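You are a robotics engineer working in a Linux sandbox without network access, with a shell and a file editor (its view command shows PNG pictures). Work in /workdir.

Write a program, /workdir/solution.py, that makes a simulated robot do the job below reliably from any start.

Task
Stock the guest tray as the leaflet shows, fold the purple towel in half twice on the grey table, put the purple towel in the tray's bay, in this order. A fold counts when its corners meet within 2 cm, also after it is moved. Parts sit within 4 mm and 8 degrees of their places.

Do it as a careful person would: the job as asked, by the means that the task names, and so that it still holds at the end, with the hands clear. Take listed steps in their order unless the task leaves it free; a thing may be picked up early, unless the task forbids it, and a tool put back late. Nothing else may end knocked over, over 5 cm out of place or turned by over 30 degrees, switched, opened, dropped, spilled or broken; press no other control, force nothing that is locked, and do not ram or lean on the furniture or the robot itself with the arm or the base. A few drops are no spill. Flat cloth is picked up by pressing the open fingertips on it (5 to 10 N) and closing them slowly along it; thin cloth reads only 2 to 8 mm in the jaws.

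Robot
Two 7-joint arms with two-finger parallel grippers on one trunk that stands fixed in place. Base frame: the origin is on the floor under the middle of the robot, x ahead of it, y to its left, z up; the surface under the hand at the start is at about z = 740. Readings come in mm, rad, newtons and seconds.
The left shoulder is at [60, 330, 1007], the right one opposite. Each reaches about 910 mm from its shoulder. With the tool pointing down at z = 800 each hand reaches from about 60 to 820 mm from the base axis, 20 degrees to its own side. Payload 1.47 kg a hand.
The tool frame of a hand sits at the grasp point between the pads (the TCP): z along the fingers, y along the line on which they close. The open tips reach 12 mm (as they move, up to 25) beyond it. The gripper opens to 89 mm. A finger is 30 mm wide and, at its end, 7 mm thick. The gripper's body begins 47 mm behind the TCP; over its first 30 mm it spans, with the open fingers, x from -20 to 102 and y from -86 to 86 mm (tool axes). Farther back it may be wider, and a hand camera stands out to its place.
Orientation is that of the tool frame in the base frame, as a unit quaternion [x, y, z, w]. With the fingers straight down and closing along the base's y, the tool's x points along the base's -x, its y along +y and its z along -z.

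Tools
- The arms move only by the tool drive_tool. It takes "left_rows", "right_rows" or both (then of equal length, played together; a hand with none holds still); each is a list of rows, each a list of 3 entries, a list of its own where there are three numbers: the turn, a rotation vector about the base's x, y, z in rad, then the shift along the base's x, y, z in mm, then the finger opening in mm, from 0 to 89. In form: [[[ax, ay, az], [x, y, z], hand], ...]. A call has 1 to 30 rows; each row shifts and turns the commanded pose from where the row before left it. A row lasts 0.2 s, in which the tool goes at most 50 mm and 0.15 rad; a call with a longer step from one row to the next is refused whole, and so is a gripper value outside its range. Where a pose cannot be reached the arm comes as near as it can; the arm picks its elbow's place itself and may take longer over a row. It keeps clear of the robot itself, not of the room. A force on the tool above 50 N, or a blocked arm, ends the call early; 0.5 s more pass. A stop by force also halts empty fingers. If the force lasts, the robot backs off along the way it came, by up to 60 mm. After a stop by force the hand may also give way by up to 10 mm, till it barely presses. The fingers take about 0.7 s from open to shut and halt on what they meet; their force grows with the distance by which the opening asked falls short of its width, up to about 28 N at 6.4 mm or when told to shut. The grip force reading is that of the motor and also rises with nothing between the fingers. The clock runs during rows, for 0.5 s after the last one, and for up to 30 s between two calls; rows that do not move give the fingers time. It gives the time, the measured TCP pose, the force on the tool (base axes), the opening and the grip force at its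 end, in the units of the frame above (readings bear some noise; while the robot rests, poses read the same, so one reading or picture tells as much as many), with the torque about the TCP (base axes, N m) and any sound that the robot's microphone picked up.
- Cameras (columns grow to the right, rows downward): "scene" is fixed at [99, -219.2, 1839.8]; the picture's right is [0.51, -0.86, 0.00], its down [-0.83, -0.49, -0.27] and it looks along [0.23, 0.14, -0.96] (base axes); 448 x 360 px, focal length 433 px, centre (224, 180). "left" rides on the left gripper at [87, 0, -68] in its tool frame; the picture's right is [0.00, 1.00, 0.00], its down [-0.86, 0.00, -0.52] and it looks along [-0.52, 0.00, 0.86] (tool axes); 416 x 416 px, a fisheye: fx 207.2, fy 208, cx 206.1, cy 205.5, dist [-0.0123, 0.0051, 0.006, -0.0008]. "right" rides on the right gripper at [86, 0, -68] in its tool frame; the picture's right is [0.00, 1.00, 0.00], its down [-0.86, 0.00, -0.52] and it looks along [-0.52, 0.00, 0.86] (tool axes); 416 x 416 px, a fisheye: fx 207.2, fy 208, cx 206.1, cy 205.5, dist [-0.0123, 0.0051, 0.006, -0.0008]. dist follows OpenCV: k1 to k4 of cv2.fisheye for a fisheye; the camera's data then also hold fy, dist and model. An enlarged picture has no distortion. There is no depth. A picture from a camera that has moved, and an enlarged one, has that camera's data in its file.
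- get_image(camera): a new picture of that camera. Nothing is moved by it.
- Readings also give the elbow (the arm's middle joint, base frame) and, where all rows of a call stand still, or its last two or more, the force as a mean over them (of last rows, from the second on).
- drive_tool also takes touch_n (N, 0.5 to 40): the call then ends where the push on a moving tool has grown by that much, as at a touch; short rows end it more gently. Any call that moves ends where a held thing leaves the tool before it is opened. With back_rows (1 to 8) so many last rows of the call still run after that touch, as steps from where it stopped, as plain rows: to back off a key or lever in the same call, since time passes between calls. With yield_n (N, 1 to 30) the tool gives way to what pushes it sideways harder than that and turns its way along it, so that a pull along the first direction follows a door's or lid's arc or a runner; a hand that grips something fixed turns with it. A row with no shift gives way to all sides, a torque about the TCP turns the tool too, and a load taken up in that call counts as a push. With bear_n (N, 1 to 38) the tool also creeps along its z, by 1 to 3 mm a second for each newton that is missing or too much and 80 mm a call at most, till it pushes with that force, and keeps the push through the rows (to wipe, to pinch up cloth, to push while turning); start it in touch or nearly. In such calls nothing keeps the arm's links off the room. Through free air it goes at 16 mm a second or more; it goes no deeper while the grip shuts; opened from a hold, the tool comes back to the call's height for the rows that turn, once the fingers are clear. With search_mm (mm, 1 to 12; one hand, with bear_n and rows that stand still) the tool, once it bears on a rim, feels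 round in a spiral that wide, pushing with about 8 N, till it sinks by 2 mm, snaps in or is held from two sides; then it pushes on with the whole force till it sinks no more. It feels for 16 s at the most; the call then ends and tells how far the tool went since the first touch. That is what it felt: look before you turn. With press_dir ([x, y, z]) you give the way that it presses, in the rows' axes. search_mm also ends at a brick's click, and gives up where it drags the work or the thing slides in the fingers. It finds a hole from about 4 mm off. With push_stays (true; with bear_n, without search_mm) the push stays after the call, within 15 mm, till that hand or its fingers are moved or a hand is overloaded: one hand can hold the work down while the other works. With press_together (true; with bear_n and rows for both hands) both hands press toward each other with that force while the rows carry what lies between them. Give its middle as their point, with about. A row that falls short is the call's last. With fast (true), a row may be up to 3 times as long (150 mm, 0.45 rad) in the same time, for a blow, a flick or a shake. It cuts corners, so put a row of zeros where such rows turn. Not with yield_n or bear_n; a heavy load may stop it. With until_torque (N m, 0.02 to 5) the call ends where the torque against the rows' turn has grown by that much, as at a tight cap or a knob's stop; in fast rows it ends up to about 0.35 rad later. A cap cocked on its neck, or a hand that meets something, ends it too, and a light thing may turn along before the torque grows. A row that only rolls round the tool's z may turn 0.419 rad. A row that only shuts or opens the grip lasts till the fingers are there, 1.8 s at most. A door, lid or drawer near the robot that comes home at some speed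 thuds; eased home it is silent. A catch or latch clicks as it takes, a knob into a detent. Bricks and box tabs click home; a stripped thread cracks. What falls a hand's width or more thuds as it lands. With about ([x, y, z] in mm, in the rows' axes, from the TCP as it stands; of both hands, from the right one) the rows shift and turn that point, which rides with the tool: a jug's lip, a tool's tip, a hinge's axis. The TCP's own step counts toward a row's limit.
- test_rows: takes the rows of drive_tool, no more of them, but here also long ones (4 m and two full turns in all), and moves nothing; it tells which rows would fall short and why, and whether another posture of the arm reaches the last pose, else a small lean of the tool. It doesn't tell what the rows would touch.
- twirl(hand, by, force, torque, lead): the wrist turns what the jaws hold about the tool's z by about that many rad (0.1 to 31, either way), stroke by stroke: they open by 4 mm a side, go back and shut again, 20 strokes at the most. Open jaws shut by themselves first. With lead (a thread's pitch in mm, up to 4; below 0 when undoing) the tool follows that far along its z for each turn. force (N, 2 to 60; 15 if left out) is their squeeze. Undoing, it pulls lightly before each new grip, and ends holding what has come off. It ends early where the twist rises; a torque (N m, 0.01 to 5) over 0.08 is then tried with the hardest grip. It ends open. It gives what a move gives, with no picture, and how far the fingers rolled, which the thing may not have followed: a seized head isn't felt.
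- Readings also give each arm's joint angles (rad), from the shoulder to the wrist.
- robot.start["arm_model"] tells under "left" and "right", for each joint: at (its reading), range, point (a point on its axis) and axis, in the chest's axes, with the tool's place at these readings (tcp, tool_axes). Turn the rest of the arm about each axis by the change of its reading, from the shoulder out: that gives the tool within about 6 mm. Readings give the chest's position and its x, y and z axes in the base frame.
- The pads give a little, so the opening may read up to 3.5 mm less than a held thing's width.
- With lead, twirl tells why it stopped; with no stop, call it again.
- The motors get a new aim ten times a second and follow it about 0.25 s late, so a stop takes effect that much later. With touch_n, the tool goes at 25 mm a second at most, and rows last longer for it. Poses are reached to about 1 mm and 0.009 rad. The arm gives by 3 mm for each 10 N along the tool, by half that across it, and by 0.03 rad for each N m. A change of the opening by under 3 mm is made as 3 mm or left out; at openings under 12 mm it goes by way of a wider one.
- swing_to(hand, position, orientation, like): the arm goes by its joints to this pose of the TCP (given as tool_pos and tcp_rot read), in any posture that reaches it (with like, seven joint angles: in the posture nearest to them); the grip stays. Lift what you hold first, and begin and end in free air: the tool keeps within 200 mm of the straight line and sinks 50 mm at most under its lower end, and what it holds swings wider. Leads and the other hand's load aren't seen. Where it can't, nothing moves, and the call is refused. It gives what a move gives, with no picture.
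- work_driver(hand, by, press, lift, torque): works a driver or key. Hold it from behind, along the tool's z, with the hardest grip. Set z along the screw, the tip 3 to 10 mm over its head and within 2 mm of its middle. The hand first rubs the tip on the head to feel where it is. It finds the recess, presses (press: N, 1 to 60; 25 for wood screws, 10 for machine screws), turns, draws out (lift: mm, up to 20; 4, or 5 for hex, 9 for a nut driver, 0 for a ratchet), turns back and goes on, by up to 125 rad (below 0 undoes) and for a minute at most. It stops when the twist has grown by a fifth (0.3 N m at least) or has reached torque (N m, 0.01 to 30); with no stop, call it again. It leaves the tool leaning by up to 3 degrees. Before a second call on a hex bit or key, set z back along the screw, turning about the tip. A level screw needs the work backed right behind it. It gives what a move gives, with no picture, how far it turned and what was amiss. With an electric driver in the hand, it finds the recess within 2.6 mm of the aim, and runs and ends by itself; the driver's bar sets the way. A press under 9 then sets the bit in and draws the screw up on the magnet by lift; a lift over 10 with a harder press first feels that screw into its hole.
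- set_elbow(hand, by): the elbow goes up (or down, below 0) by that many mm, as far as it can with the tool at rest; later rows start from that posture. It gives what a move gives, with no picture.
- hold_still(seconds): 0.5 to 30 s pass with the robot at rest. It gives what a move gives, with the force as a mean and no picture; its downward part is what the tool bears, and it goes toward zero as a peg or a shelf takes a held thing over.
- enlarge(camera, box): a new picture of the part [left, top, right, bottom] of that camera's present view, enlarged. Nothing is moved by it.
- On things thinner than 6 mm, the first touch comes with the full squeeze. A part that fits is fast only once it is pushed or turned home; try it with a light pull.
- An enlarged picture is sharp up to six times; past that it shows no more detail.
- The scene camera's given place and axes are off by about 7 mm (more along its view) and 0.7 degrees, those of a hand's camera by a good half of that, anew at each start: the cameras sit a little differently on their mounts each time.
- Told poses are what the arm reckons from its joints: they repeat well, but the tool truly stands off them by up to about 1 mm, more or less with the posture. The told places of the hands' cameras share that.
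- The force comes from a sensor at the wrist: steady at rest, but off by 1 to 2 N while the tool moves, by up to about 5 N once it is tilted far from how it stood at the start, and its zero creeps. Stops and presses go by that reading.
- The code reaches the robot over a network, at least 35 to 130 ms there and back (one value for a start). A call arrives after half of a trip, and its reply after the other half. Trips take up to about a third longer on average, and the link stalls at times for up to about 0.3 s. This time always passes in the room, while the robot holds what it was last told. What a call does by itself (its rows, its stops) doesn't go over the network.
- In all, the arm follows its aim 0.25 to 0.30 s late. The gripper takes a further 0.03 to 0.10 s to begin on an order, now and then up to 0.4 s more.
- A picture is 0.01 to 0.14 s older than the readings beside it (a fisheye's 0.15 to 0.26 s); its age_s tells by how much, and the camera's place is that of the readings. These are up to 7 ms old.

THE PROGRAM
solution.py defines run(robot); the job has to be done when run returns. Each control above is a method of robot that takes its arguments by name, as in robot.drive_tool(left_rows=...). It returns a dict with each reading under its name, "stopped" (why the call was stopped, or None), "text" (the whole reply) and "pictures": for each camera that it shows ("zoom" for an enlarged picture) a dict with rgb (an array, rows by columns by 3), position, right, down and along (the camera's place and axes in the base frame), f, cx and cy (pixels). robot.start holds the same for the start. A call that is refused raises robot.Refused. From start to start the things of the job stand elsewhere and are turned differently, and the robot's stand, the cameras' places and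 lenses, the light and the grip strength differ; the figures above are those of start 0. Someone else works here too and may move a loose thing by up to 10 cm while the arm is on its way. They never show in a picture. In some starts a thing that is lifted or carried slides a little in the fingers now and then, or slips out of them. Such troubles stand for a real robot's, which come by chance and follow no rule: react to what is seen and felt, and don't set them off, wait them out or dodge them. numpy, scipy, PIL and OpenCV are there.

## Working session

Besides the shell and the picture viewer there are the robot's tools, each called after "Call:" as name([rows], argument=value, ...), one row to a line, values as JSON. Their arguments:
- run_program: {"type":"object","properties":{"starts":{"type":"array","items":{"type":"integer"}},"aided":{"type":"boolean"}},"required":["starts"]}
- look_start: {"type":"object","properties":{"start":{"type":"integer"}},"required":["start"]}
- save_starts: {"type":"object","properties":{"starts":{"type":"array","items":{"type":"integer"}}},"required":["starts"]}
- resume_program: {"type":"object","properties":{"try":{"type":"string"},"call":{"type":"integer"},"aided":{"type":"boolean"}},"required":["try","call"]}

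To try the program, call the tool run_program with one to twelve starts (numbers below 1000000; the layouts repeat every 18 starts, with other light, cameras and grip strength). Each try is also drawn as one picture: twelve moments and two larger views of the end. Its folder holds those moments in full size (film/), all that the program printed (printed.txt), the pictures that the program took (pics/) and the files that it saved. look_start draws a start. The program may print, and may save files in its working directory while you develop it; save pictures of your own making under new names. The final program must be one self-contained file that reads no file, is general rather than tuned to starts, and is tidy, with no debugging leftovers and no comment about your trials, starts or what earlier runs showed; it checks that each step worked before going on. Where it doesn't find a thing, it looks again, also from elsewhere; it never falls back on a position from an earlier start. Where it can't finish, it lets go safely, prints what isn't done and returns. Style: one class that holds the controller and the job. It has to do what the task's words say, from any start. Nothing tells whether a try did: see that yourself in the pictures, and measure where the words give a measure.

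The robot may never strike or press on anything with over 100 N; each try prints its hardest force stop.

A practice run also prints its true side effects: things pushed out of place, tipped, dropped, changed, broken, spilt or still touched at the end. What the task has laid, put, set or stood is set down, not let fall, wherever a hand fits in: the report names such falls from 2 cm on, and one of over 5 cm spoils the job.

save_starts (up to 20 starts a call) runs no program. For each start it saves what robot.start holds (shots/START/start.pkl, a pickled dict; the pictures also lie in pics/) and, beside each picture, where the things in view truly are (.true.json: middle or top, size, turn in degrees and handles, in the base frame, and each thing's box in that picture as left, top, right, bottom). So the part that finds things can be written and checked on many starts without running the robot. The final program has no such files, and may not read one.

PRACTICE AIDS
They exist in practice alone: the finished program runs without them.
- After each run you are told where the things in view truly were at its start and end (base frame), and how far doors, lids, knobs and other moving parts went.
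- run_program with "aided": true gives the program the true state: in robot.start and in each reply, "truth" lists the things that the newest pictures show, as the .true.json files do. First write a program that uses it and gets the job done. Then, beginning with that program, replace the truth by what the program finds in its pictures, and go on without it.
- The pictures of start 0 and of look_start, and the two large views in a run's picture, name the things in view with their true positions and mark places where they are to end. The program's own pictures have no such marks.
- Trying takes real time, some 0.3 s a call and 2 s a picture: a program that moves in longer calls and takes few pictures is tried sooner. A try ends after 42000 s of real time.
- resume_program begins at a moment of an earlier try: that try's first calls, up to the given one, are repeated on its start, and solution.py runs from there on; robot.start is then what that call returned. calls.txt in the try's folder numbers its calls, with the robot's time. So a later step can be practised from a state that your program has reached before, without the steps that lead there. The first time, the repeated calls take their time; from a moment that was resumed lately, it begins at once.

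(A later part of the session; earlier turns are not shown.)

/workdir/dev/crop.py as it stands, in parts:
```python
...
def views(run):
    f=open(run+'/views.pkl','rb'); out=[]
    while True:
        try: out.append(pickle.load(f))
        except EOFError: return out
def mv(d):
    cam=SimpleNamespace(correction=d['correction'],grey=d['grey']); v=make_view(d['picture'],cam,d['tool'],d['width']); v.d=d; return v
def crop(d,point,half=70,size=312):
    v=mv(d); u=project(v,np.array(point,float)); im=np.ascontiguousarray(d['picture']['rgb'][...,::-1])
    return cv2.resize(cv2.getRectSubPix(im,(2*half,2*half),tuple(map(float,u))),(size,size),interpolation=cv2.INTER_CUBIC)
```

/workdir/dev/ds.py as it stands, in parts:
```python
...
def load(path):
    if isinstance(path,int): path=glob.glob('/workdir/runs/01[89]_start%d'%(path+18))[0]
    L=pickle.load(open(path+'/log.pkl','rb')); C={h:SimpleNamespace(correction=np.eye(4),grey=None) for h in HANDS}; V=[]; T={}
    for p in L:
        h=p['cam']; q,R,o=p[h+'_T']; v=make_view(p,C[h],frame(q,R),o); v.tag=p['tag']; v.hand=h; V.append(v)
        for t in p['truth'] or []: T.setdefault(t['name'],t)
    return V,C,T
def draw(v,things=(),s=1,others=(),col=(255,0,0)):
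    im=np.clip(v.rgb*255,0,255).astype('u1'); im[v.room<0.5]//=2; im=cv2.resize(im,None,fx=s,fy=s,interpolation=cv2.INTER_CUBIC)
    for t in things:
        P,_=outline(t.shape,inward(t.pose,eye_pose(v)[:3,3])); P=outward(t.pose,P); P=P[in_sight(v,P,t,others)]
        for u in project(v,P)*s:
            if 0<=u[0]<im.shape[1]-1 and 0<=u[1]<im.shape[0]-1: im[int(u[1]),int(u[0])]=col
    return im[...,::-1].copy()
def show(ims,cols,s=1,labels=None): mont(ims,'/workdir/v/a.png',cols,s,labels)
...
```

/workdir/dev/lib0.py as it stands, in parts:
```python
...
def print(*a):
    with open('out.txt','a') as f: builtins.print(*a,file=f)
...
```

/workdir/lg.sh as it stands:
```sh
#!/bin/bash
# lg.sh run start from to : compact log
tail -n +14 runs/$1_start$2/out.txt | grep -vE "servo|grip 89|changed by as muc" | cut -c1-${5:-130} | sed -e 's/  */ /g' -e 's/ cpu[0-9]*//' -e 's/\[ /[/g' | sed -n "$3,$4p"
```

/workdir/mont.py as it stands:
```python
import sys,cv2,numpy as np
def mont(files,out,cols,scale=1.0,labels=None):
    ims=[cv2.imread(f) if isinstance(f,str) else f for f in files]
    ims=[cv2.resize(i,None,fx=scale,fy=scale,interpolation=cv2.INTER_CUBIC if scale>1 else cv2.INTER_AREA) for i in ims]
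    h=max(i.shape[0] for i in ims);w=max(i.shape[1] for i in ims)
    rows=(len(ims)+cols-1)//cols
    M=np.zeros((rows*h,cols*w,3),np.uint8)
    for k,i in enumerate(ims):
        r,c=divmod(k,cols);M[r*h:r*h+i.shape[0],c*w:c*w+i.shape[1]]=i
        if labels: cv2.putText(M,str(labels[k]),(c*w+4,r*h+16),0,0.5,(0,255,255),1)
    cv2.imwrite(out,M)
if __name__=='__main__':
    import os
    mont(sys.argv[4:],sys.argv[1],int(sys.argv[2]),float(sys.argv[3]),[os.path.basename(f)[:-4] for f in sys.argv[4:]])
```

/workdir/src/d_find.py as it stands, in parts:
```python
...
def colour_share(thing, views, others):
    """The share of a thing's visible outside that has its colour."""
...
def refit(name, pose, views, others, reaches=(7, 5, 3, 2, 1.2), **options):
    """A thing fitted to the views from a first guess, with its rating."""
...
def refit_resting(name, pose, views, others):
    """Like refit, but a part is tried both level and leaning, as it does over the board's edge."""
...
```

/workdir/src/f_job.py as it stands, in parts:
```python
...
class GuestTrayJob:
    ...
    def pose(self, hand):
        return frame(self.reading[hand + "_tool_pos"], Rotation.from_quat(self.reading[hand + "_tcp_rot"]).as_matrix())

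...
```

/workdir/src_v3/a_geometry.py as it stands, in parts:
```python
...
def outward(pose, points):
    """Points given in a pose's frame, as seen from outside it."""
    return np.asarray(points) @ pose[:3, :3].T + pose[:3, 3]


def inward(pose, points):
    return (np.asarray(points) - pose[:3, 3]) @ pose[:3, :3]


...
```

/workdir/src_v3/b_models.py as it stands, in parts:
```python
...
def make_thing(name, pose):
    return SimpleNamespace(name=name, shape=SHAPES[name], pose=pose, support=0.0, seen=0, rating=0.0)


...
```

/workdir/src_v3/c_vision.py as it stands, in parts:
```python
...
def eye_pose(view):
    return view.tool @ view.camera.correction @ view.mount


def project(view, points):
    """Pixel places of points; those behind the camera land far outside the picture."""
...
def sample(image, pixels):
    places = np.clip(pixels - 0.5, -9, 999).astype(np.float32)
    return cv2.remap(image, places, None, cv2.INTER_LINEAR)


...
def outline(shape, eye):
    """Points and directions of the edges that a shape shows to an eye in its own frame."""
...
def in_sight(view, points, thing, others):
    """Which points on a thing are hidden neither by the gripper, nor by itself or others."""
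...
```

```bash
cd /workdir && for s in 0 1 2 3 4 5 6 7 8 9 10 11; do echo "== $s"; ./lg.sh 027 $s 1 400 140 | awk '/^stock dish/{f=1} /^stock rack/{f=0} f' | awk '/put True/{g=1} g' | grep -vE "^ put|grip|hold" | head -8; done
```

```text
== 0
 pic17 dish [532. -282.3 787.7] yaw -97 r0.57 err [-1. -0.3 0.7] tilt 1/1 yaw -0.4
 pic18 tray [434.1 -358. 740. ] yaw 82 r0.75 err [-0.9 -0. ] tilt 0/0 yaw 0.4
 touch True [0.4 -0.5 3.3] [5. -0.9 1.4] F [0.1, -0.4, 0.1]
 pic19 dish [531.9 -282.5 768.3] yaw -97 r0.81 err [-0.1 -0.5 0.3] tilt 0/0 yaw 0.7
 misfit [1.3 0.3 0.4] True
stock dish [t416 c223]
stock dish [t484 c259]
== 1
 pic17 dish [580.2 -582. 787.6] yaw 17 r0.75 err [0.2 1. -0.4] tilt 0/0 yaw 0.1
 pic18 tray [473.6 -524.7 740. ] yaw 17 r0.78 err [0.6 1.3] tilt 0/0 yaw 0.1
 touch True [0.7 -0.3 5.8] [-0.3 -0.7 0.5] F [-0.4, 0.0, -0.5]
 feel right [t119 c56]
 FEEL [-7.5 8.9 -5.6] None clock: 134.1 left_tool_pos: [300.5, 384.9, 1039.6] left_tcp_rot: [0.865, 0.502, 0.001, 0.001] left_ft_force: 
 pic19 dish [580.6 -578.6 769.4] yaw 16 r0.46 err [5.6 -4.6 1.4] tilt 4/0 yaw -2.3
 misfit [3. 1.4 4.5] True
== 2
 pic17 dish [326.1 -286. 787.4] yaw -1 r0.75 err [0.1 1. 0.4] tilt 0/0 yaw 0.2
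 pic18 tray [413.7 -373.4 740. ] yaw 179 r0.79 err [-0.3 -0.4] tilt 0/0 yaw -0.6
 touch True [-0.3 -0.3 6.1] [4. -1. -0.7] F [-0.6, -0.9, -0.5]
 feel right [t123 c57]
 FEEL [-7.8 -3.1 -5.8] None clock: 136.3 left_tool_pos: [300.9, 439.2, 1040.5] left_tcp_rot: [0.866, 0.501, 0.003, 0.0] left_ft_force: [-
 pic19 dish [329.3 -285.2 779.6] yaw -1 r0.61 err [10.3 1.8 11.6] tilt 1/0 yaw 0.5
 misfit [2.8 11.6 1.3] False
 plan dish right direct cost 0.1 w56/72 lean/swivel [0. -0.2 0. -0.2]
== 3
 pic17 dish [527.1 -367. 784.6] yaw 61 r0.62 err [0.1 -1. 0.6] tilt 0/0 yaw -0.1
 pic18 tray [409.8 -399.9 740. ] yaw 61 r0.82 err [-0.2 0.1] tilt 0/0 yaw 0.0
 touch True [0.4 -0.5 2.3] [-1.1 -0.9 -3.2] F [0.1, 0.1, 0.2]
 pic19 dish [527.7 -364.5 768. ] yaw 61 r0.78 err [0.7 -0.5 0. ] tilt 0/0 yaw -0.4
 misfit [0.6 0. 0.5] True
== 4
 pic17 dish [361.8 -444.2 787.7] yaw -94 r0.72 err [-0.2 -1.2 0.7] tilt 0/0 yaw -0.4
 pic18 tray [454.7 -364.5 740. ] yaw -94 r0.68 err [0.7 -0.5] tilt 0/0 yaw -0.2
 touch True [0.1 -0.9 7.5] [-4.1 -2.7 4.3] F [-0.6, -0.1, -0.5]
 feel right [t120 c56]
 stop: stopped in row 2 (right hand): it sank and bears again, or is held fro
 FEEL [-1.7 1.5 -5.5] stopped in row 2 (right hand): it sank and bears again, or is held from two sides; the commanded pose is now the m
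 pic19 dish [361.5 -445.6 768.9] yaw -94 r0.82 err [0.5 -1.6 0.9] tilt 1/0 yaw -0.0
 misfit [1.3 0.9 1. ] True
== 5
 pic17 dish [393.9 -310.5 787.4] yaw 5 r0.72 err [-0.1 -0.5 0.4] tilt 0/0 yaw 0.4
 pic18 tray [490.6 -387.7 740. ] yaw -175 r0.74 err [0.6 -1.7] tilt 0/0 yaw -0.6
 touch True [0.3 0. 7.4] [-1.6 -4.3 1.4] F [-0.2, 0.2, 0.1]
 feel right [t112 c54]
 FEEL [8.1 0.4 -7.3] None clock: 129.3 left_tool_pos: [299.9, 480.2, 1040.6] left_tcp_rot: [0.866, 0.5, 0.003, 0.0] left_ft_force: [0.3
 pic19 dish [403.6 -310.4 768.3] yaw 6 r0.65 err [0.6 -0.4 0.3] tilt 0/0 yaw 0.3
 misfit [8.1 0.3 0.9] False
 plan dish right direct cost 0.0 w56/72 lean/swivel [0. 0.1 0. 0. ]
== 6
 pic17 dish [377.5 -564.4 787.3] yaw -85 r0.70 err [-1.5 0.6 0.3] tilt 0/1 yaw -0.2
 pic18 tray [457. -469.6 740. ] yaw -85 r0.80 err [0. 0.4] tilt 0/0 yaw -0.4
 touch True [-0.6 -0.2 5.9] [1.2 -0.4 3.2] F [-0.5, 0.4, -0.4]
 feel right [t116 c55]
 FEEL [-6.3 0. -6.1] None clock: 133.6 left_tool_pos: [299.3, 338.2, 1040.2] left_tcp_rot: [0.866, 0.501, 0.0, 0.004] left_ft_force: [-
 pic19 dish [380.5 -561. 764.7] yaw -85 r0.45 err [7.5 3. -3.3] tilt 1/0 yaw -0.0
 misfit [3.3 3.3 1.4] False
 plan dish right direct cost 2.5 w56/72 lean/swivel [0. -0.9 0. -0.9]
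== 7
 pic31 dish [515. -320.7 787.7] yaw 83 r0.63 err [0. 0.3 0.7] tilt 1/0 yaw 0.2
 pic32 tray [419.9 -398.5 740. ] yaw 84 r0.80 err [-1.1 0.5] tilt 0/0 yaw 0.6
 touch True [0.7 -0.5 2.7] [-1.6 1. 2.9] F [0.1, 0.3, 0.9]
 pic33 dish [515.1 -321.5 768.2] yaw 84 r0.79 err [-0.9 0.5 0.2] tilt 0/0 yaw -0.3
 misfit [0.6 0.2 0.1] True
== 8
 pic17 dish [518.3 -232.6 787.9] yaw -68 r0.65 err [0.3 0.4 -0.1] tilt 0/0 yaw 0.1
 pic18 tray [471.1 -346.3 740. ] yaw 112 r0.74 err [-0.9 -0.3] tilt 0/0 yaw -0.0
 touch True [0.4 -0.1 2.2] [1.3 -1.1 0.5] F [0.7, 1.1, 0.7]
 pic19 dish [518.4 -233.8 768.7] yaw -68 r0.80 err [0.4 0.2 0.7] tilt 1/0 yaw 0.1
 misfit [0.9 0.7 0.5] True
== 9
== 10
 pic17 dish [522.1 -377.7 787.7] yaw 75 r0.64 err [1.1 -1.7 0.7] tilt 0/1 yaw 0.1
 pic18 tray [416.7 -437. 740. ] yaw 75 r0.75 err [0.7 -1. ] tilt 0/0 yaw -0.4
 touch True [1.5 -0.4 7. ] [-2.4 1.7 -2.8] F [2.5, 0.1, 0.6]
 feel right [t114 c55]
 FEEL [-4. -8.8 -7.5] None clock: 129.7 left_tool_pos: [299.9, 438.4, 1039.9] left_tcp_rot: [0.866, 0.499, -0.002, 0.001] left_ft_force:
 pic19 dish [520.1 -374.7 769. ] yaw 75 r0.55 err [3.1 8.3 1. ] tilt 0/0 yaw -0.1
 misfit [2.5 1. 0.5] True
== 11
 pic17 dish [519.1 -331.5 787.3] yaw -88 r0.60 err [0.1 0.5 0.3] tilt 1/0 yaw 0.3
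 pic18 tray [434.5 -422.6 740. ] yaw 92 r0.76 err [-0.5 0.4] tilt 0/0 yaw -0.1
 touch True [0.3 0.6 2.6] [-2.9 -4.2 -1.5] F [-0.3, 0.1, 0.1]
 pic19 dish [517.9 -332.3 768.1] yaw -88 r0.82 err [0.9 0.7 0.1] tilt 1/0 yaw 0.0
 misfit [0.7 0.1 0.8] True
```

```bash
cd /workdir && ls runs/027_start1 runs/027_start1/* | head -40; cat runs/027_start1/printed.txt | head -40; python3 - <<'E'
import json
d=json.load(open('shots/1/pics/000_scene.true.json')) if __import__('os').path.exists('shots/1/pics/000_scene.true.json') else None
print(json.dumps(d)[:3000])
E
```

```text
runs/027_start1/calls.txt
runs/027_start1/film.png
runs/027_start1/notes.pkl
runs/027_start1/out.txt
runs/027_start1/printed.txt
runs/027_start1/solution.py
runs/027_start1/views.pkl

runs/027_start1:
calls.txt
film
film.png
notes.pkl
out.txt
pics
printed.txt
solution.py
views.pkl

runs/027_start1/film:
00_0s.png
01_14s.png
02_26s.png
03_65s.png
04_80s.png
05_96s.png
06_116s.png
07_142s.png
08_162s.png
09_184s.png
10_211s.png
11_242s.png

runs/027_start1/pics:
000_left.json
000_left.png
000_right.json
000_right.png
000_scene.json
000_scene.png
Not done: stock the tray, fold the towel, put the towel in the bay (the rack is not to be seen).
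{"time_s": 0.0, "things": [{"name": "bamboo guest tray", "centre": [473.0, -526.0, 752.0], "size": [290.0, 250.0, 25.0], "yaw": 17.0, "tilt": 0, "foot_top_z": [740.0, 765.0], "box": [305, 145, 404, 245]}, {"name": "white soap dish", "centre": [354.0, 349.0, 758.0], "size": [85.0, 56.0, 18.0], "yaw": 50.0, "tilt": 0, "foot_top_z": [749.0, 767.0], "box": [37, 133, 67, 164]}, {"name": "bamboo soap rack", "centre": [444.0, 246.0, 753.0], "size": [70.0, 44.0, 9.0], "yaw": -93.0, "tilt": 0, "foot_top_z": [749.0, 758.0], "box": [82, 121, 110, 141]}, {"name": "orange guest soap", "centre": [375.0, 219.0, 762.0], "size": [62.0, 40.0, 26.0], "yaw": -3.0, "tilt": 0, "foot_top_z": [749.0, 775.0], "box": [85, 142, 106, 165]}, {"name": "blue tooth mug", "centre": [401.0, 135.0, 790.0], "size": [57.0, 56.0, 82.0], "yaw": -139.0, "tilt": 0, "foot_top_z": [749.0, 831.0], "box": [110, 135, 135, 163]}, {"name": "green guest bottle", "centre": [319.0, 114.0, 790.0], "size": [28.0, 28.0, 82.0], "yaw": 174.0, "tilt": 0, "foot_top_z": [749.0, 831.0], "box": [113, 169, 128, 186]}, {"name": "pink guest bottle", "centre": [359.0, 66.0, 790.0], "size": [28.0, 28.0, 82.0], "yaw": 172.0, "tilt": 0, "foot_top_z": [749.0, 831.0], "box": [134, 161, 148, 178]}, {"name": "yellow guest bottle", "centre": [480.0, 401.0, 754.0], "size": [28.0, 28.0, 82.0], "yaw": -3.0, "tilt": 90, "foot_top_z": [735.0, 773.0], "box": [40, 100, 68, 116]}, {"name": "purple towel", "centre": [492.0, -101.0, 743.0], "corners": [[658.0, -226.0, 743.0], [666.0, 15.0, 756.0], [322.0, 28.0, 743.0], [315.0, -220.0, 743.0]], "top_z": 756.0, "own_corners": [[322.0, 28.0, 743.0], [315.0, -220.0, 743.0], [658.0, -226.0, 743.0], [666.0, 15.0, 756.0]], "lies_open": 1.0, "box": [152, 88, 267, 213]}, {"name": "grey table", "top": [695.0, -120.0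, 740.0], "size": [1260.0, 830.0], "yaw": -90.0}, {"name": "tray's bay", "top": [421.0, -542.0, 747.0], "size": [168.0, 236.0], "yaw": 17.0}, {"name": "toiletries board", "centre": [395.0, 214.0, 744.0], "size": [300.0, 170.0, 9.0], "yaw": -93.0, "tilt": 0, "foot_top_z": [740.0, 749.0], "box": [43, 110, 159, 192]}, {"name": "guest tray leaflet", "centre": [760.0, -170.0, 873.0], "size": [420.0, 193.0, 265.0], "yaw": -90.0, "tilt": 0, "foot_top_z": [740.0, 1005.0], "box": [185, 0, 351, 123]}]}
```

```bash
cd /workdir && for s in 1 3 4 5; do echo "== $s"; ./lg.sh 027 $s 1 900 150 | grep -B3 -A5 "stop: .*left the tool" | grep -vE "TROUBLE Runtime.*left the|let_go" | head -34; done; grep -h "hold change" runs/027_start*/out.txt | sed 's/[][]//g' | awk '{ if (($3*$3+$4*$4+$5*$5)>9 || ($6*$6+$7*$7+$8*$8)>16) print }' | head -40
```

```text
== 1
 pic21 rack [582.6 -580.5 799.7] yaw 18 r0.57 err [0.6 1.5 -0.3] tilt 0/0 yaw -0.5
 search tray right [t162 c72]
 pic25 tray [468.1 -516.7 740. ] yaw 17 r0.69 err [0.1 1.3] tilt 0/0 yaw -0.1
 stop: stopped in row 14 (right hand): the held thing left the tool; the comm
 search rack right [t180 c80]
 !! TROUBLE RuntimeError('the rack is not to be seen')
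== 3
 pic31 soap [378.4 409.2 762. ] yaw 152 r0.63 err [0.4 -0.8 0. ] tilt 0/0 yaw 0.3
 touch False [-0.7 0. 0.3] [3.4 -2.9 0.2] F [0.4, 0.5, 0.1]
 grip 30 -> 40.0 26N [379.1 409.4 783.4] F [0.0, 0.5, 0.1]
 stop: stopped in row 3 (left hand): the held thing left the tool; the comman
 search soap left [t214 c115]
 pic34 soap [379.1 410.2 762. ] yaw 153 r0.50 err [1.1 0.2 -0. ] tilt 0/0 yaw 0.7
 plan soap left [390. 60. 757.] cost 4.0 w40/56 lean/swivel [0. -0.7 0. -0.6]
--
 touch False [0.2 -0. 0.5] [1.9 0.5 0.3] F [-0.2, 0.5, 0.5]
 grip 18 -> 28.0 24N [295.7 433.6 818.4] F [0.0, 0.5, 0.5]
 put False [t358 c198]
 stop: stopped in row 10 (left hand): the held thing left the tool; the comma
 search green left [t362 c201]
 pic53 green [341. 247.6 790. ] yaw 9 r0.80 err [1. -0.4 0. ] tilt 0/0 yaw 0.0
 plan green right direct cost 0.2 w28/44 lean/swivel [0. -0.6 0. -0.7]
== 4
 touch False [-0.4 -0.8 -0.4] [-6.2 1.4 -6.6] F [0.0, -0.1, 0.1]
 grip 34 -> 44.0 21N [347.2 43.8 773.1] F [0.2, -0.2, -0.1]
 put True [t181 c90]
 stop: stopped in row 4 (right hand): the held thing left the tool; the comma
 search rack right [t190 c94]
 pic38 rack [610.4 -258.9 752. ] yaw 176 r0.51 err [249.4 186.1 -15. ] tilt 20/0 yaw -89.3
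 plan yellow left [510. 135. 781.] cost 4.0 w28/44 lean/swivel [0. 0. 0. 0.1]
== 5
 touch False [-0.7 0.3 -1.1] [-1.9 0.5 -2.2] F [0.2, -0.1, 0.4]
 grip 18 -> 28.1 21N [389.8 193.8 817.8] F [0.6, -0.4, 0.5]
 put False [t368 c193]
 stop: stopped in row 3 (left hand): the held thing left the tool; the comman
 search yellow left [t371 c196]
 swing left [t372 c197]
 swing left [t378 c201]
    hold change -1.8  0.6  3.  -0.4  2.1 -0.1
    hold change -0.8 -1.   5.  -0.3 -0.4 -0.2
    hold change  1.4 -0.1  4.4 -0.1  0.2  0.2
    hold change -1.9 -0.3  2.7 0.7 1.9 0.2
    hold change -2.1 -0.2  2.5  0.6  1.7 -0.1
    hold change -2.5 -0.3  1.7 -0.1  1.1  0.2
    hold change  5.9 -0.3 -1.2 0.1 8.8 0. 
    hold change -0.9  0.6  3.9  0.1  0.1 -0.2
    hold change 1.  0.4 3.6  0.2 -1.7  0.3
    hold change -0.6 -0.   4.3  0.2  0.4 -0.1
    hold change -1.2  0.4  4.   0.4  1.9 -0. 
    hold change 1.7 0.2 5.6 -0.   4.9  0.1
    hold change -10.6   0.4  15.1  0.1 17.3 -0.1
    hold change  4.5 -0.2 -4.6 -0.2 -7.   0.2
    hold change 1.8 0.1 6.2  0.7 -9.  -0.1
    hold change 0.8 0.7 3.4  0.2 -0.8  0.1
    hold change  1.9  0.8 -1.4 0.1 5.4 0.6
    hold change -3.1  0.   0.3 -0.2  4.4  0.2
    hold change  3.7 -0.1  4.7  0.  12.3  0.1
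```

```bash
cd /workdir && ./lg.sh 027 9 1 40 150; grep -n walls runs/027_start9/out.txt | head -3; for s in 0 1 2 3 4 5 6 7 8 9 10 11; do grep -B1 -A2 "feel right" runs/027_start$s/out.txt | grep -E "touch|FEEL|stop" | cut -c1-75 | sed -e 's/  */ /g' | tr '\n' ' ' | sed 's/touch True/\n/g' | tail -n +2 | sed "s/^/$s: /"; echo; done | grep -v '^$' | cut -c1-210 | sed -e 's/clock.*//' -e 's/stopped in row . (right hand)//g'
```

```text
 pic12 green [411.9 33.4 758. ] yaw -178 r0.71 err [-0.1 -0.6 -0. ] tilt 90/91 yaw 0.0
 pic12 mug [445.6 198.9 790. ] yaw -5 r0.63 err [0.6 -1.1 0. ] tilt 0/0 yaw 0.0
 pic12 tray [474. -427.1 740. ] yaw -167 r0.46 err [0. -0.1] tilt 0/0 yaw 0.2
 pic12 board [400.7 257.6 740. ] yaw 90 r0.47 err [0.7 -2.4] tilt 0/0 yaw 0.5
 cam left [0.3 -1.1 0.8] [3.5 1.7 6.8]
 cam right [-1.8 1.8 -0.6] [-3. -8.1 3.8]
stock dish [t31 c23]
 plan dish left [510. -60. 753.] cost 4.2 w56/72 lean/swivel [0.1 0.2 0. 0.2]
 pick [t64 c25]
 !! TROUBLE RuntimeError('the dish is gone')
 let_go left [t68 c27]
 search dish left [t70 c28]
 pic16 dish [381. 489.5 749. ] yaw 26 r0.63 err [-0. -0.5 0. ] tilt 0/0 yaw -0.2
 plan pink left [345. 135. 790.] cost 9.8 w28/44 lean/swivel [0.6 -0.1 1. -0.9]
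 pick [t80 c35]
 pic17 pink [528.1 360.4 755.6] yaw 81 r0.70 err [2.1 -1.6 1.6] tilt 90/90 yaw 0.0
 touch False [0.1 -0.1 -0.4] [5.7 3.3 -2.4] F [-0.2, -0.3, -0.3]
 grip 18 -> 27.6 22N [548.5 360.2 773.3] F [0.0, -0.5, -0.3]
 put False [t95 c41]
 swing left [t97 c43]
 pic18 pink [345.1 135.5 807.1] yaw -90 r0.63 err [0.1 0.5 2.1] tilt 1/0 yaw 0.0
 hold change [-2.1 0.1 1.1] [0.2 0.8 0.1]
 touch True [0.8 0.3 11.9] [-6.2 -1.5 -1.2] F [-1.0, -0.2, 2.5]
 grip 36 -> 35.6 0N [344. 152.7 817.7] F [-0.2, -0.2, -0.2]
 pic19 pink [344.6 135.8 793.7] yaw -74 r0.47 err [-0.4 -0.2 -1.3] tilt 2/3 yaw 0.0
 misfit [685.4 5.7 1.8] False
 plan rack left [510. -45. 748.5] cost 4.4 w44/60 lean/swivel [0. 1.7 0. 1. ]
 pick [t111 c53]
 swing left [t115 c54]
 pic20 rack [449.3 293.2 753.5] yaw 90 r0.69 err [1.3 -1.8 0.5] tilt 0/0 yaw 0.2
 touch False [-0.4 0.7 0.7] [2.8 0. -7.1] F [-0.1, -0.4, -0.3]
 grip 34 -> 44.0 22N [448.9 293.9 776.8] F [-0.2, -0.3, -0.2]
 put False [t130 c61]
 swing left [t131 c63]
 pic21 rack [511.4 -46.2 768.4] yaw 15 r0.64 err [0.4 -1.2 0.4] tilt 0/0 yaw 0.0
 hold change [1.1 1. 0. ] [-0. -0. 0.1]
 touch True [0. -0.3 7.3] [2.1 -3.3 0.1] F [-0.4, 0.3, 1.3]
 grip 52 -> 52.4 0N [508.7 -43.7 772.3] F [-0.2, -0.3, -0.3]
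 pic22 rack [509.9 -44.8 750.4] yaw 15 r0.73 err [0.9 -0.8 0.4] tilt 0/0 yaw 0.4
 misfit [348.5 16. 2.2] False
5:    pic0 walls [500. 568. 740.] yaw 0 r0.00 
6:    pic12 walls [500. 564. 740.] yaw 0 r0.00 
1:  [ 0.7 -0.3 5.8] [-0.3 -0.7 0.5] F [-0.4, 0.0, -0.5]  FEEL [-7.5 8.9 -5.6] None 
2:  [-0.3 -0.3 6.1] [ 4. -1. -0.7] F [-0.6, -0.9, -0.5]  FEEL [-7.8 -3.1 -5.8] None 
2:  [-0. -0.2 19.9] [-0. -4.1 0.9] F [-0.8, -0.1, 0.2]  stop: : it sank and bears again, or is h  FEEL [ -3.5 -0.4 -17.8] : it sank and bea  
2:  [-0.4 0. 19.1] [ 0.3 -3.2 -0.4] F [-0.9, -0.1, -0.2]  stop: : it sank and bears again, or is h  FEEL [ -0.9 1.1 -16.9] : it sank and bea  
2:  [-0.2 0.5 18.9] [-3. -2.9 0.1] F [-1.1, -0.1, 0.3]  FEEL [ -4.8 -8.9 -17.4] None 
2:  [ 1.1 0.2 20.1] [-5.1 1.9 -0. ] F [-0.7, -0.2, 0.3]  FEEL [ 3.8 0.5 -2.3] None 
2:  [ 0.4 0.4 16. ] [-3.6 -2.4 -0. ] F [-1.0, -0.1, 0.1]  stop: : it sank and bears again, or is h  FEEL [ 0.1 0.5 -13.6] : it sank and bea 
4:  [ 0.1 -0.9 7.5] [-4.1 -2.7 4.3] F [-0.6, -0.1, -0.5]  stop: : it sank and bears again, or is h  FEEL [-1.7 1.5 -5.5] : it sank and bears  
5:  [0.3 0. 7.4] [-1.6 -4.3 1.4] F [-0.2, 0.2, 0.1]  FEEL [ 8.1 0.4 -7.3] None 
5:  [0. 0.4 5.5] [ 1.5 -1. -3.3] F [0.2, -0.4, -0.7]  FEEL [10.3 1.5 -5.8] None 
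5:  [1. 0.3 6.5] [-0.2 -3.7 -2.4] F [0.3, 0.1, 0.2]  FEEL [ 9. 7.3 -6.7] None 
5:  [0.7 0.5 6.8] [-0.6 -2.9 0.3] F [0.3, 0.6, 0.1]  FEEL [-9. -0.2 -6.7] None 
6:  [-0.6 -0.2 5.9] [ 1.2 -0.4 3.2] F [-0.5, 0.4, -0.4]  FEEL [-6.3 0. -6.1] None 
6:  [-0.3 -0.4 6.7] [ 2. 4.6 -7.3] F [0.0, 0.4, -0.5]  FEEL [-5.5 1.5 -7.5] None 
10:  [ 1.5 -0.4 7. ] [-2.4 1.7 -2.8] F [2.5, 0.1, 0.6]  FEEL [-4. -8.8 -7.5] None 
10:  [-0.4 -0.1 16.3] [ 4.2 -0.4 0.1] F [-0.4, -0.1, -0.3]  FEEL [ 3.9 -3. -19.5] None 
```

```bash
cd /workdir && ./lg.sh 027 7 1 900 170 | awk '/^fold_towel/{f=1} f' | grep -vE "look_at|swing" | head -30; grep -l "arrange_towel" runs/02*/out.txt | while read f; do echo $f $(grep -c "arrange_towel" $f) $(grep -c fold_near $f); done | awk '$2>$3' | head -20
```

```text
fold_towel [t783 c433]
 pic110 towel [404.1 29.3 740. ] yaw -11 r0.95 size [351.7 245.4] err [[-3, -5], [-3, 1], [2, 0], [-3, -2]]
 arrange_towel [t799 c439]
 pic112 towel [408.5 20.4 740. ] yaw -7 r0.96 size [344.6 245.4] err [[0, -4], [-1, 2], [2, 2], [-3, 0]]
 arrange_towel [t820 c447]
 pic114 towel [404.7 17.6 740. ] yaw -6 r0.96 size [343. 244.7] err [[1, -1], [-2, 2], [3, 2], [-3, -1]]
 arrange_towel [t847 c456]
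 pic116 towel [404.1 17.6 740. ] yaw -5 r0.97 size [339.9 244.8] err [[2, -2], [-1, 1], [1, 1], [-3, -1]]
 arrange_towel [t868 c464]
 pic118 towel [403.4 18. 740. ] yaw -5 r0.97 size [338.1 244.3] err [[2, -1], [-1, 1], [1, 1], [-2, -2]]
 arrange_towel [t889 c472]
 pic120 towel [402.2 19.1 740. ] yaw -5 r0.97 size [337.4 244.8] err [[1, -2], [-1, 1], [1, 1], [-3, -2]]
 arrange_towel [t910 c480]
 pic122 towel [403.5 19.5 740. ] yaw -5 r0.97 size [336.4 244.8] err [[2, -1], [-1, 2], [2, 1], [-3, -1]]
 arrange_towel [t931 c488]
 pic124 towel [403.7 19.5 740. ] yaw -4 r0.96 size [336.7 245.7] err [[2, -1], [-1, 2], [2, 1], [-2, 0]]
 arrange_towel [t952 c496]
 pic126 towel [404. 20. 740.] yaw -4 r0.97 size [336.4 245. ] err [[2, -1], [0, 2], [1, 1], [-3, 0]]
 arrange_towel [t972 c504]
 !! TROUBLE RuntimeError('the towel is not folded: it does not lie right')
let_go left [t985 c508]
let_go right [t986 c509]
END t992 calls 511 pics 127 132 left bulges 530 577
runs/023_start1/out.txt 2 1
runs/023_start17/out.txt 2 1
runs/023_start5/out.txt 3 1
runs/025_start1/out.txt 2 1
runs/025_start10/out.txt 2 1
runs/025_start11/out.txt 2 1
runs/025_start12/out.txt 2 1
runs/025_start13/out.txt 2 1
runs/025_start14/out.txt 2 1
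runs/025_start15/out.txt 2 1
runs/025_start16/out.txt 2 1
runs/025_start17/out.txt 2 1
runs/025_start3/out.txt 2 1
runs/025_start8/out.txt 2 1
runs/026_start10/out.txt 2 1
runs/026_start107/out.txt 2 1
runs/026_start12/out.txt 2 1
runs/026_start125/out.txt 2 1
runs/026_start13/out.txt 2 1
runs/026_start14/out.txt 2 1
```

View /workdir/runs/027_start7/film.png

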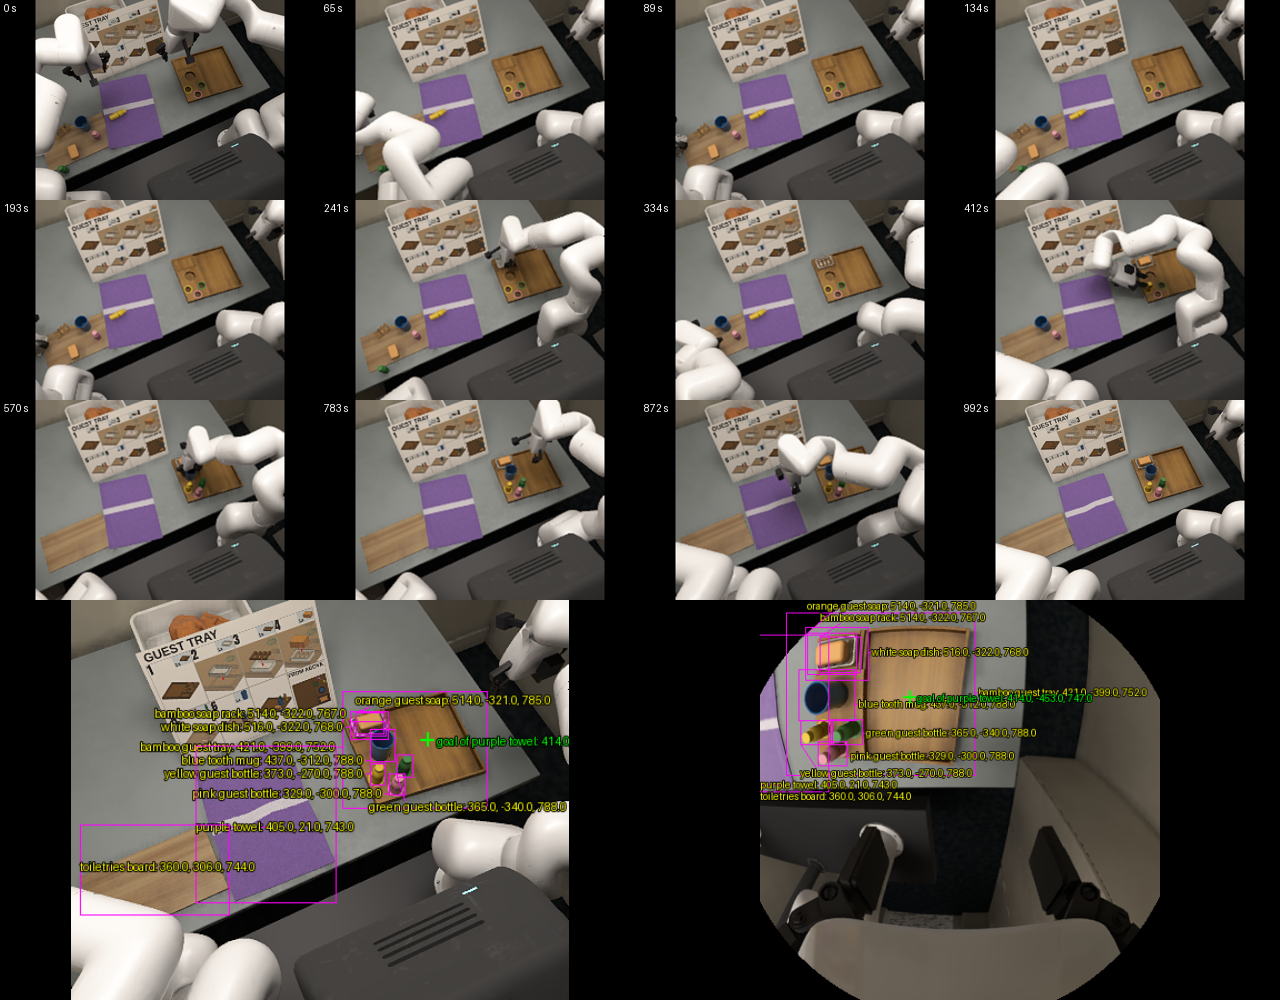

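```bash
cd /workdir && cat dev/crop.py dev/ds.py; ./lg.sh 027 7 1 900 120 | awk '/^stock mug/{f=1} /^fold_towel/{f=0} f' | grep -E "pic|TROUBLE|misfit|inspect" | head -14; grep -h "inspect " runs/027_start*/out.txt | grep " r0" | awk '{print $2,$3}' | sort | awk '{a[$1]=a[$1]" "$2} END{for(k in a) print k,a[k]}'; grep -h -B1 "misfit.*True" runs/027_start*/out.txt | grep pic | awk '{for(i=1;i<=NF;i++) if($i ~ /^r0/) a[$2]=a[$2]" "$i} END{for(k in a) print k,a[k]}'
```

```text
exec(open('/workdir/dev/ds.py').read())
def views(run):
    f=open(run+'/views.pkl','rb'); out=[]
    while True:
        try: out.append(pickle.load(f))
        except EOFError: return out
def mv(d):
    cam=SimpleNamespace(correction=d['correction'],grey=d['grey']); v=make_view(d['picture'],cam,d['tool'],d['width']); v.d=d; return v
def crop(d,point,half=70,size=312):
    v=mv(d); u=project(v,np.array(point,float)); im=np.ascontiguousarray(d['picture']['rgb'][...,::-1])
    return cv2.resize(cv2.getRectSubPix(im,(2*half,2*half),tuple(map(float,u))),(size,size),interpolation=cv2.INTER_CUBIC)
import pickle,glob,sys,os,time
sys.path.insert(0,'/workdir')
from mont import mont
for f in sorted(glob.glob('/workdir/src/[a-d]_*.py')): exec(compile(open(f).read(),f,'exec'))
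np.set_printoptions(precision=2,suppress=True,linewidth=170)
def load(path):
    if isinstance(path,int): path=glob.glob('/workdir/runs/01[89]_start%d'%(path+18))[0]
    L=pickle.load(open(path+'/log.pkl','rb')); C={h:SimpleNamespace(correction=np.eye(4),grey=None) for h in HANDS}; V=[]; T={}
    for p in L:
        h=p['cam']; q,R,o=p[h+'_T']; v=make_view(p,C[h],frame(q,R),o); v.tag=p['tag']; v.hand=h; V.append(v)
        for t in p['truth'] or []: T.setdefault(t['name'],t)
    return V,C,T
def draw(v,things=(),s=1,others=(),col=(255,0,0)):
    im=np.clip(v.rgb*255,0,255).astype('u1'); im[v.room<0.5]//=2; im=cv2.resize(im,None,fx=s,fy=s,interpolation=cv2.INTER_CUBIC)
    for t in things:
        P,_=outline(t.shape,inward(t.pose,eye_pose(v)[:3,3])); P=outward(t.pose,P); P=P[in_sight(v,P,t,others)]
        for u in project(v,P)*s:
            if 0<=u[0]<im.shape[1]-1 and 0<=u[1]<im.shape[0]-1: im[int(u[1]),int(u[0])]=col
    return im[...,::-1].copy()
def show(ims,cols,s=1,labels=None): mont(ims,'/workdir/v/a.png',cols,s,labels)
def measure(lines,S,reach=1.2,tags=None,names=None):
    """per loop: shift x,y,z and growth in x,y"""
    for k,line in enumerate(lines):
        A=[];B=[];Wt=[]; c=(line.max(0)+line.min(0))/2; h=np.ptp(line,axis=0)/2+1e-6
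        for th,W in S:
            t=SimpleNamespace(shape=SimpleNamespace(**{**vars(th.shape),'lines':[line],'hulls':[]}),pose=th.pose)
            for v in W:
                if tags and v.tag not in tags: continue
                m=match_edges(v,t,(),reach)
                if m is None: continue
                P,g,o,w=m; P=(inward(th.pose,P)-c)/h; g=g@th.pose[:3,:3]; n=np.hypot(0.4,0.2*np.linalg.norm(g,axis=1))
                A.append(np.c_[g,g[:,:2]*P[:,:2]]/n[:,None]); B.append(o/n); Wt.append(w)
        A,B,Wt=map(np.concatenate,(A,B,Wt)); x=np.zeros(5)
        for i in range(12):
            w=Wt/(1+(A@x-B)**2); x=np.linalg.solve((A.T*w)@A+np.eye(5),(A.T*w)@B)
        print(k,'centre',c+x[:3],'size',2*(h[:2]+x[3:]),'was',c,2*h[:2],'support %.2f'%w.mean())
NAMES={'dish':'white soap dish','rack':'bamboo soap rack','soap':'orange guest soap','mug':'blue tooth mug','green':'green guest bottle','pink':'pink guest bottle','yellow':'yellow guest bottle'}
def loadc(n):
    V,C,T=load(n)
    for h in HANDS: calibrate_on_fingers([v for v in V if v.hand==h and v.fisheye is not None])
    return V,C,T
 pick [t512 c279]
 pic63 mug [405. 246.7 790. ] yaw 1 r0.36 err [-1. -0.3 0. ] tilt 0/0 yaw 0.0
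 pic64 mug [434.3 -311.6 820.4] yaw -52 r0.60 err [-0.7 0.4 0.4] tilt 1/0 yaw 0.0
 pic65 tray [419.3 -398.4 740. ] yaw 83 r0.67 err [-1.7 0.6] tilt 0/0 yaw 0.2
 pic69 mug [434.7 -312.4 787.7] yaw -53 r0.70 err [-1.3 -0.4 -0.3] tilt 2/0 yaw 0.0
 pick [t556 c303]
 pic70 mug [434.8 -311.8 788.2] yaw -56 r0.35 err [-1.2 0.2 0.2] tilt 1/0 yaw 0.0
 pic71 mug [436. -312.8 820.9] yaw -52 r0.61 err [-1. 0.2 -0.1] tilt 1/1 yaw 0.0
 pic72 tray [419.7 -398.7 740. ] yaw 83 r0.70 err [-1.3 0.3] tilt 0/0 yaw 0.3
 pic76 mug [434.8 -312.7 787.9] yaw -50 r0.69 err [-1.2 0.3 -0.1] tilt 2/0 yaw 0.0
 pick [t599 c328]
 !! TROUBLE RuntimeError('the mug is gone')
 pic80 mug [434.6 -312.3 788. ] yaw -51 r0.71 err [-1.4 0.7 0. ] tilt 2/0 yaw 0.0
 pick [t620 c338]
yellow  r0.67 r0.67 r0.68 r0.68 r0.71 r0.73 r0.74 r0.74 r0.74 r0.75 r0.76 r0.76 r0.76 r0.77 r0.77 r0.77 r0.78 r0.78
pink  r0.59 r0.59 r0.60 r0.60 r0.63 r0.69 r0.70 r0.70 r0.70 r0.71 r0.71 r0.71 r0.71 r0.72 r0.73 r0.73 r0.73 r0.74
mug  r0.62 r0.62 r0.62 r0.62 r0.62 r0.63 r0.63 r0.66 r0.67 r0.69 r0.69 r0.69 r0.70 r0.70 r0.70 r0.73 r0.76 r0.77
soap  r0.23 r0.25 r0.26 r0.27 r0.27 r0.28 r0.29 r0.37 r0.39 r0.41 r0.43 r0.44 r0.45 r0.54 r0.54 r0.55 r0.55 r0.59
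green  r0.54 r0.55 r0.55 r0.56 r0.59 r0.66 r0.67 r0.68 r0.69 r0.70 r0.71 r0.71 r0.72 r0.72 r0.72 r0.74 r0.74 r0.76
dish  r0.81 r0.46 r0.55 r0.82 r0.81 r0.78 r0.82 r0.55 r0.79 r0.80
yellow  r0.61 r0.53 r0.63 r0.68 r0.62 r0.57 r0.61
pink  r0.58 r0.58 r0.63 r0.64 r0.59 r0.64 r0.67
mug  r0.32 r0.33 r0.49 r0.55 r0.85 r0.32 r0.86
rack  r0.78 r0.75 r0.79 r0.73 r0.75 r0.72 r0.67
green  r0.62 r0.64 r0.70 r0.64 r0.70 r0.66 r0.60
soap  r0.79 r0.77 r0.74 r0.75 r0.77 r0.78 r0.73 r0.78 r0.76 r0.75 r0.73 r0.76 r0.69
```

```bash
cd /workdir && cat > dev/t14.py <<'E'
exec(open('/workdir/dev/crop.py').read())
ims=[]
D=views('runs/027_start7')
for n in (63,66,70):
    d=D[n]; v=mv(d); others=[make_thing(k,p) for k,p in d['things'].items() if k!='mug']
    t=refit_resting('mug',d['things']['mug'],[v],others) if n==63 else refit('mug',d['things']['mug'],[v],others)
    print(n,t.support,t.seen,colour_share(t,[v],others)); ims.append(cv2.resize(draw(v,[t],1,others),(330,330)))
for s in (0,2):
    D=views('runs/027_start%d'%s); L=open('runs/027_start%d/out.txt'%s).read().split('\n')
    i=[k for k,l in enumerate(L) if l.startswith('inspect')][0]; n=[int(l.split()[0][3:]) for l in L[i:] if 'pic' in l][0]
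    V=[mv(D[k]) for k in (n-2,n-1,n)]; d=D[n]; others=[make_thing(k,p) for k,p in d['things'].items() if k!='soap']
    t=refit('soap',d['things']['soap'],V,others); print(s,n,t.support,t.seen,colour_share(t,V,others),[colour_share(t,[v],others) for v in V])
    for v in V[:2] if s==0 else V[:1]:
        u=project(v,t.pose[:3,3]); im=draw(v,[t],4,others); ims.append(cv2.getRectSubPix(im,(330,330),tuple(map(float,u*4))))
        px=project(v,outward(t.pose,[[0,0,13]])); l=sample(v.lab,px[None])[0,0]; print(l,np.degrees(np.arctan2(l[2],l[1])),np.hypot(l[1],l[2])/(l[0]+16))
show(ims,3)
E
OMP_NUM_THREADS=1 python3 dev/t14.py
```

```text
63 0.7123076137198562 225 0.30663213
66 0.7850768006167332 193 0.1828402
70 0.7751440412965497 198 0.269707Traceback (most recent call last):
  File "/workdir/dev/t14.py", line 10, in <module>
    i=[k for k,l in enumerate(L) if l.startswith('inspect')][0]; n=[int(l.split()[0][3:]) for l in L[i:] if 'pic' in l][0]
                                                                    ~~~^^^^^^^^^^^^^^^^^^
ValueError: invalid literal for int() with base 10: 'k'
```

View /workdir/v/a.png

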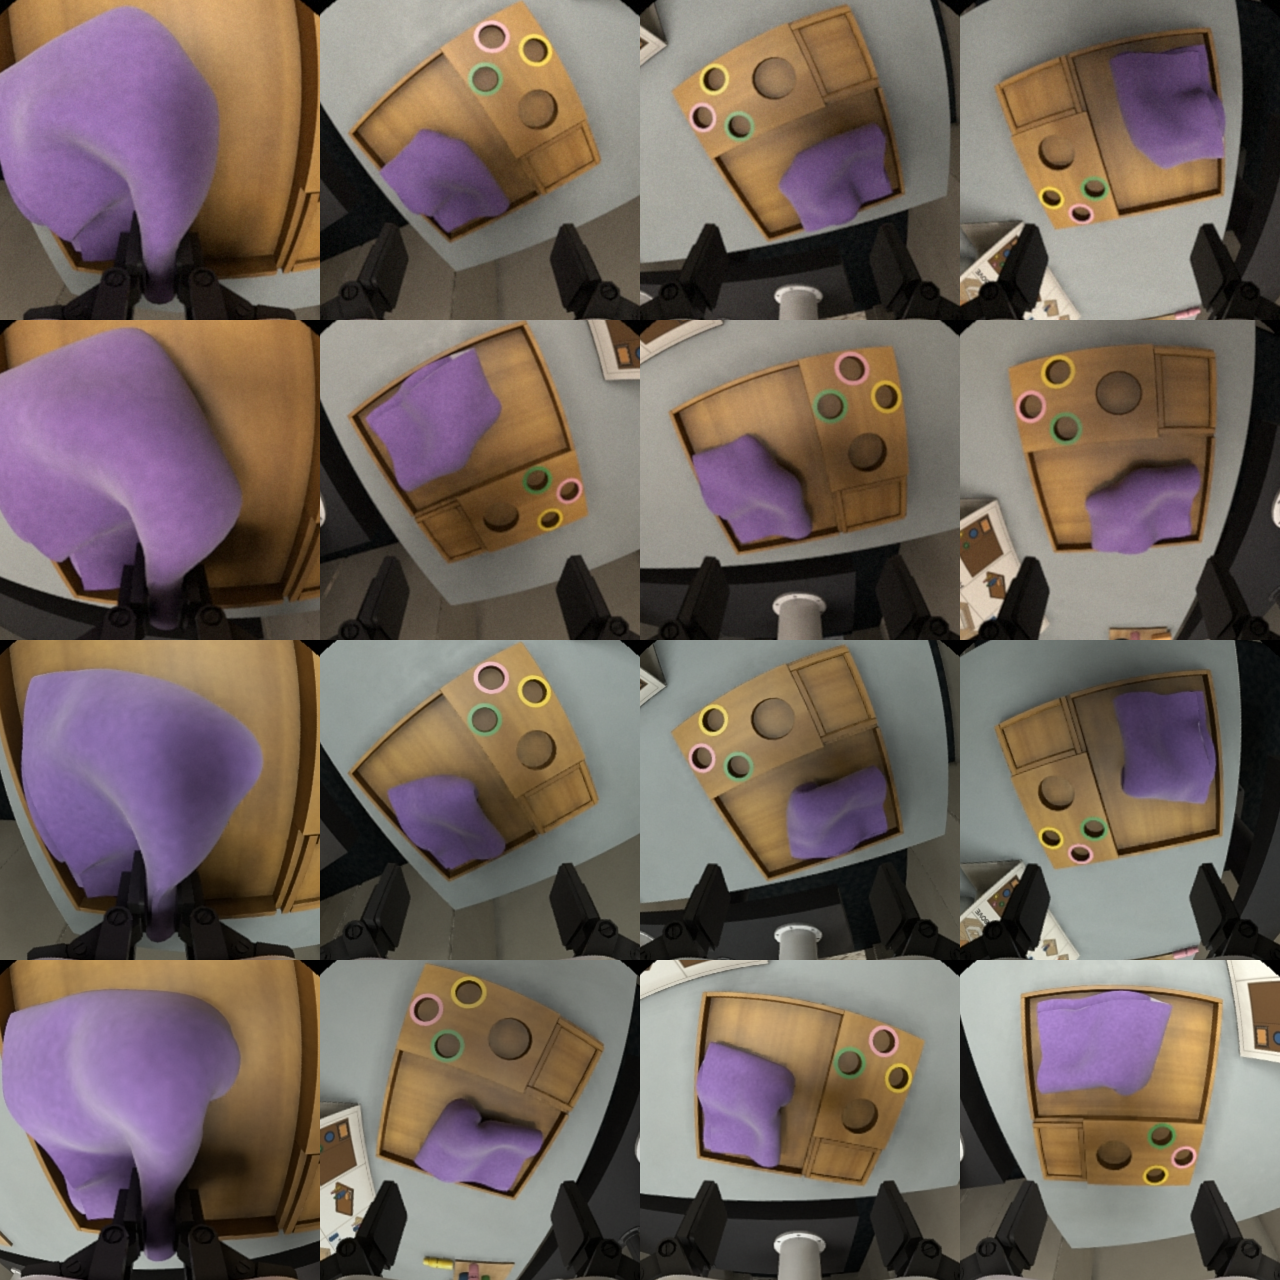

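```bash
cd /workdir && sed -i "s/if 'pic' in l\]/if ' pic' in l and 'tray' in l]/" dev/t14.py && cat >> dev/t14.py <<'E'
D=views('runs/027_start7')
for n in (63,66):
    d=D[n]; v=mv(d); t=make_thing('mug',d['things']['mug']); P,_=outline(t.shape,inward(t.pose,eye_pose(v)[:3,3])); P=outward(t.pose,P); P=P[in_sight(v,P,t,[])]
    l=sample(v.lab,project(v,0.75*P+0.25*t.pose[:3,3])[None])[0]; print(np.percentile(l[:,0],[10,50,90]),np.percentile(np.degrees(np.arctan2(l[:,2],l[:,1])),[10,50,90]),np.percentile(np.hypot(l[:,1],l[:,2])/(l[:,0]+16),[10,50,90]))
E
OMP_NUM_THREADS=1 python3 dev/t14.py
```

```text
63 0.7123076137198562 225 0.30663213
66 0.7850768006167332 193 0.1828402
70 0.7751440412965497 198 0.269707
0 56 0.5107007779869844 217 0.3235534 [np.float32(0.50818425), np.float32(0.13502914), np.float32(0.29069978)]
[47.52  1.78 20.87] 85.12778 0.32976082
[49.96  0.04 18.45] 89.879845 0.27972507
2 73 0.5996028694080562 215 0.37183574 [np.float32(0.2512876), np.float32(0.506208), np.float32(0.30759028)]
[51.54  4.67 25.11] 79.46951 0.37813172
[ 1.82  2.52 13.28] [-100.29  -96.55  -91.87] [0.14 0.2  0.3 ]
[ 1.04  2.77 11.51] [-98.74 -90.57  63.89] [0.04 0.11 0.27]
```

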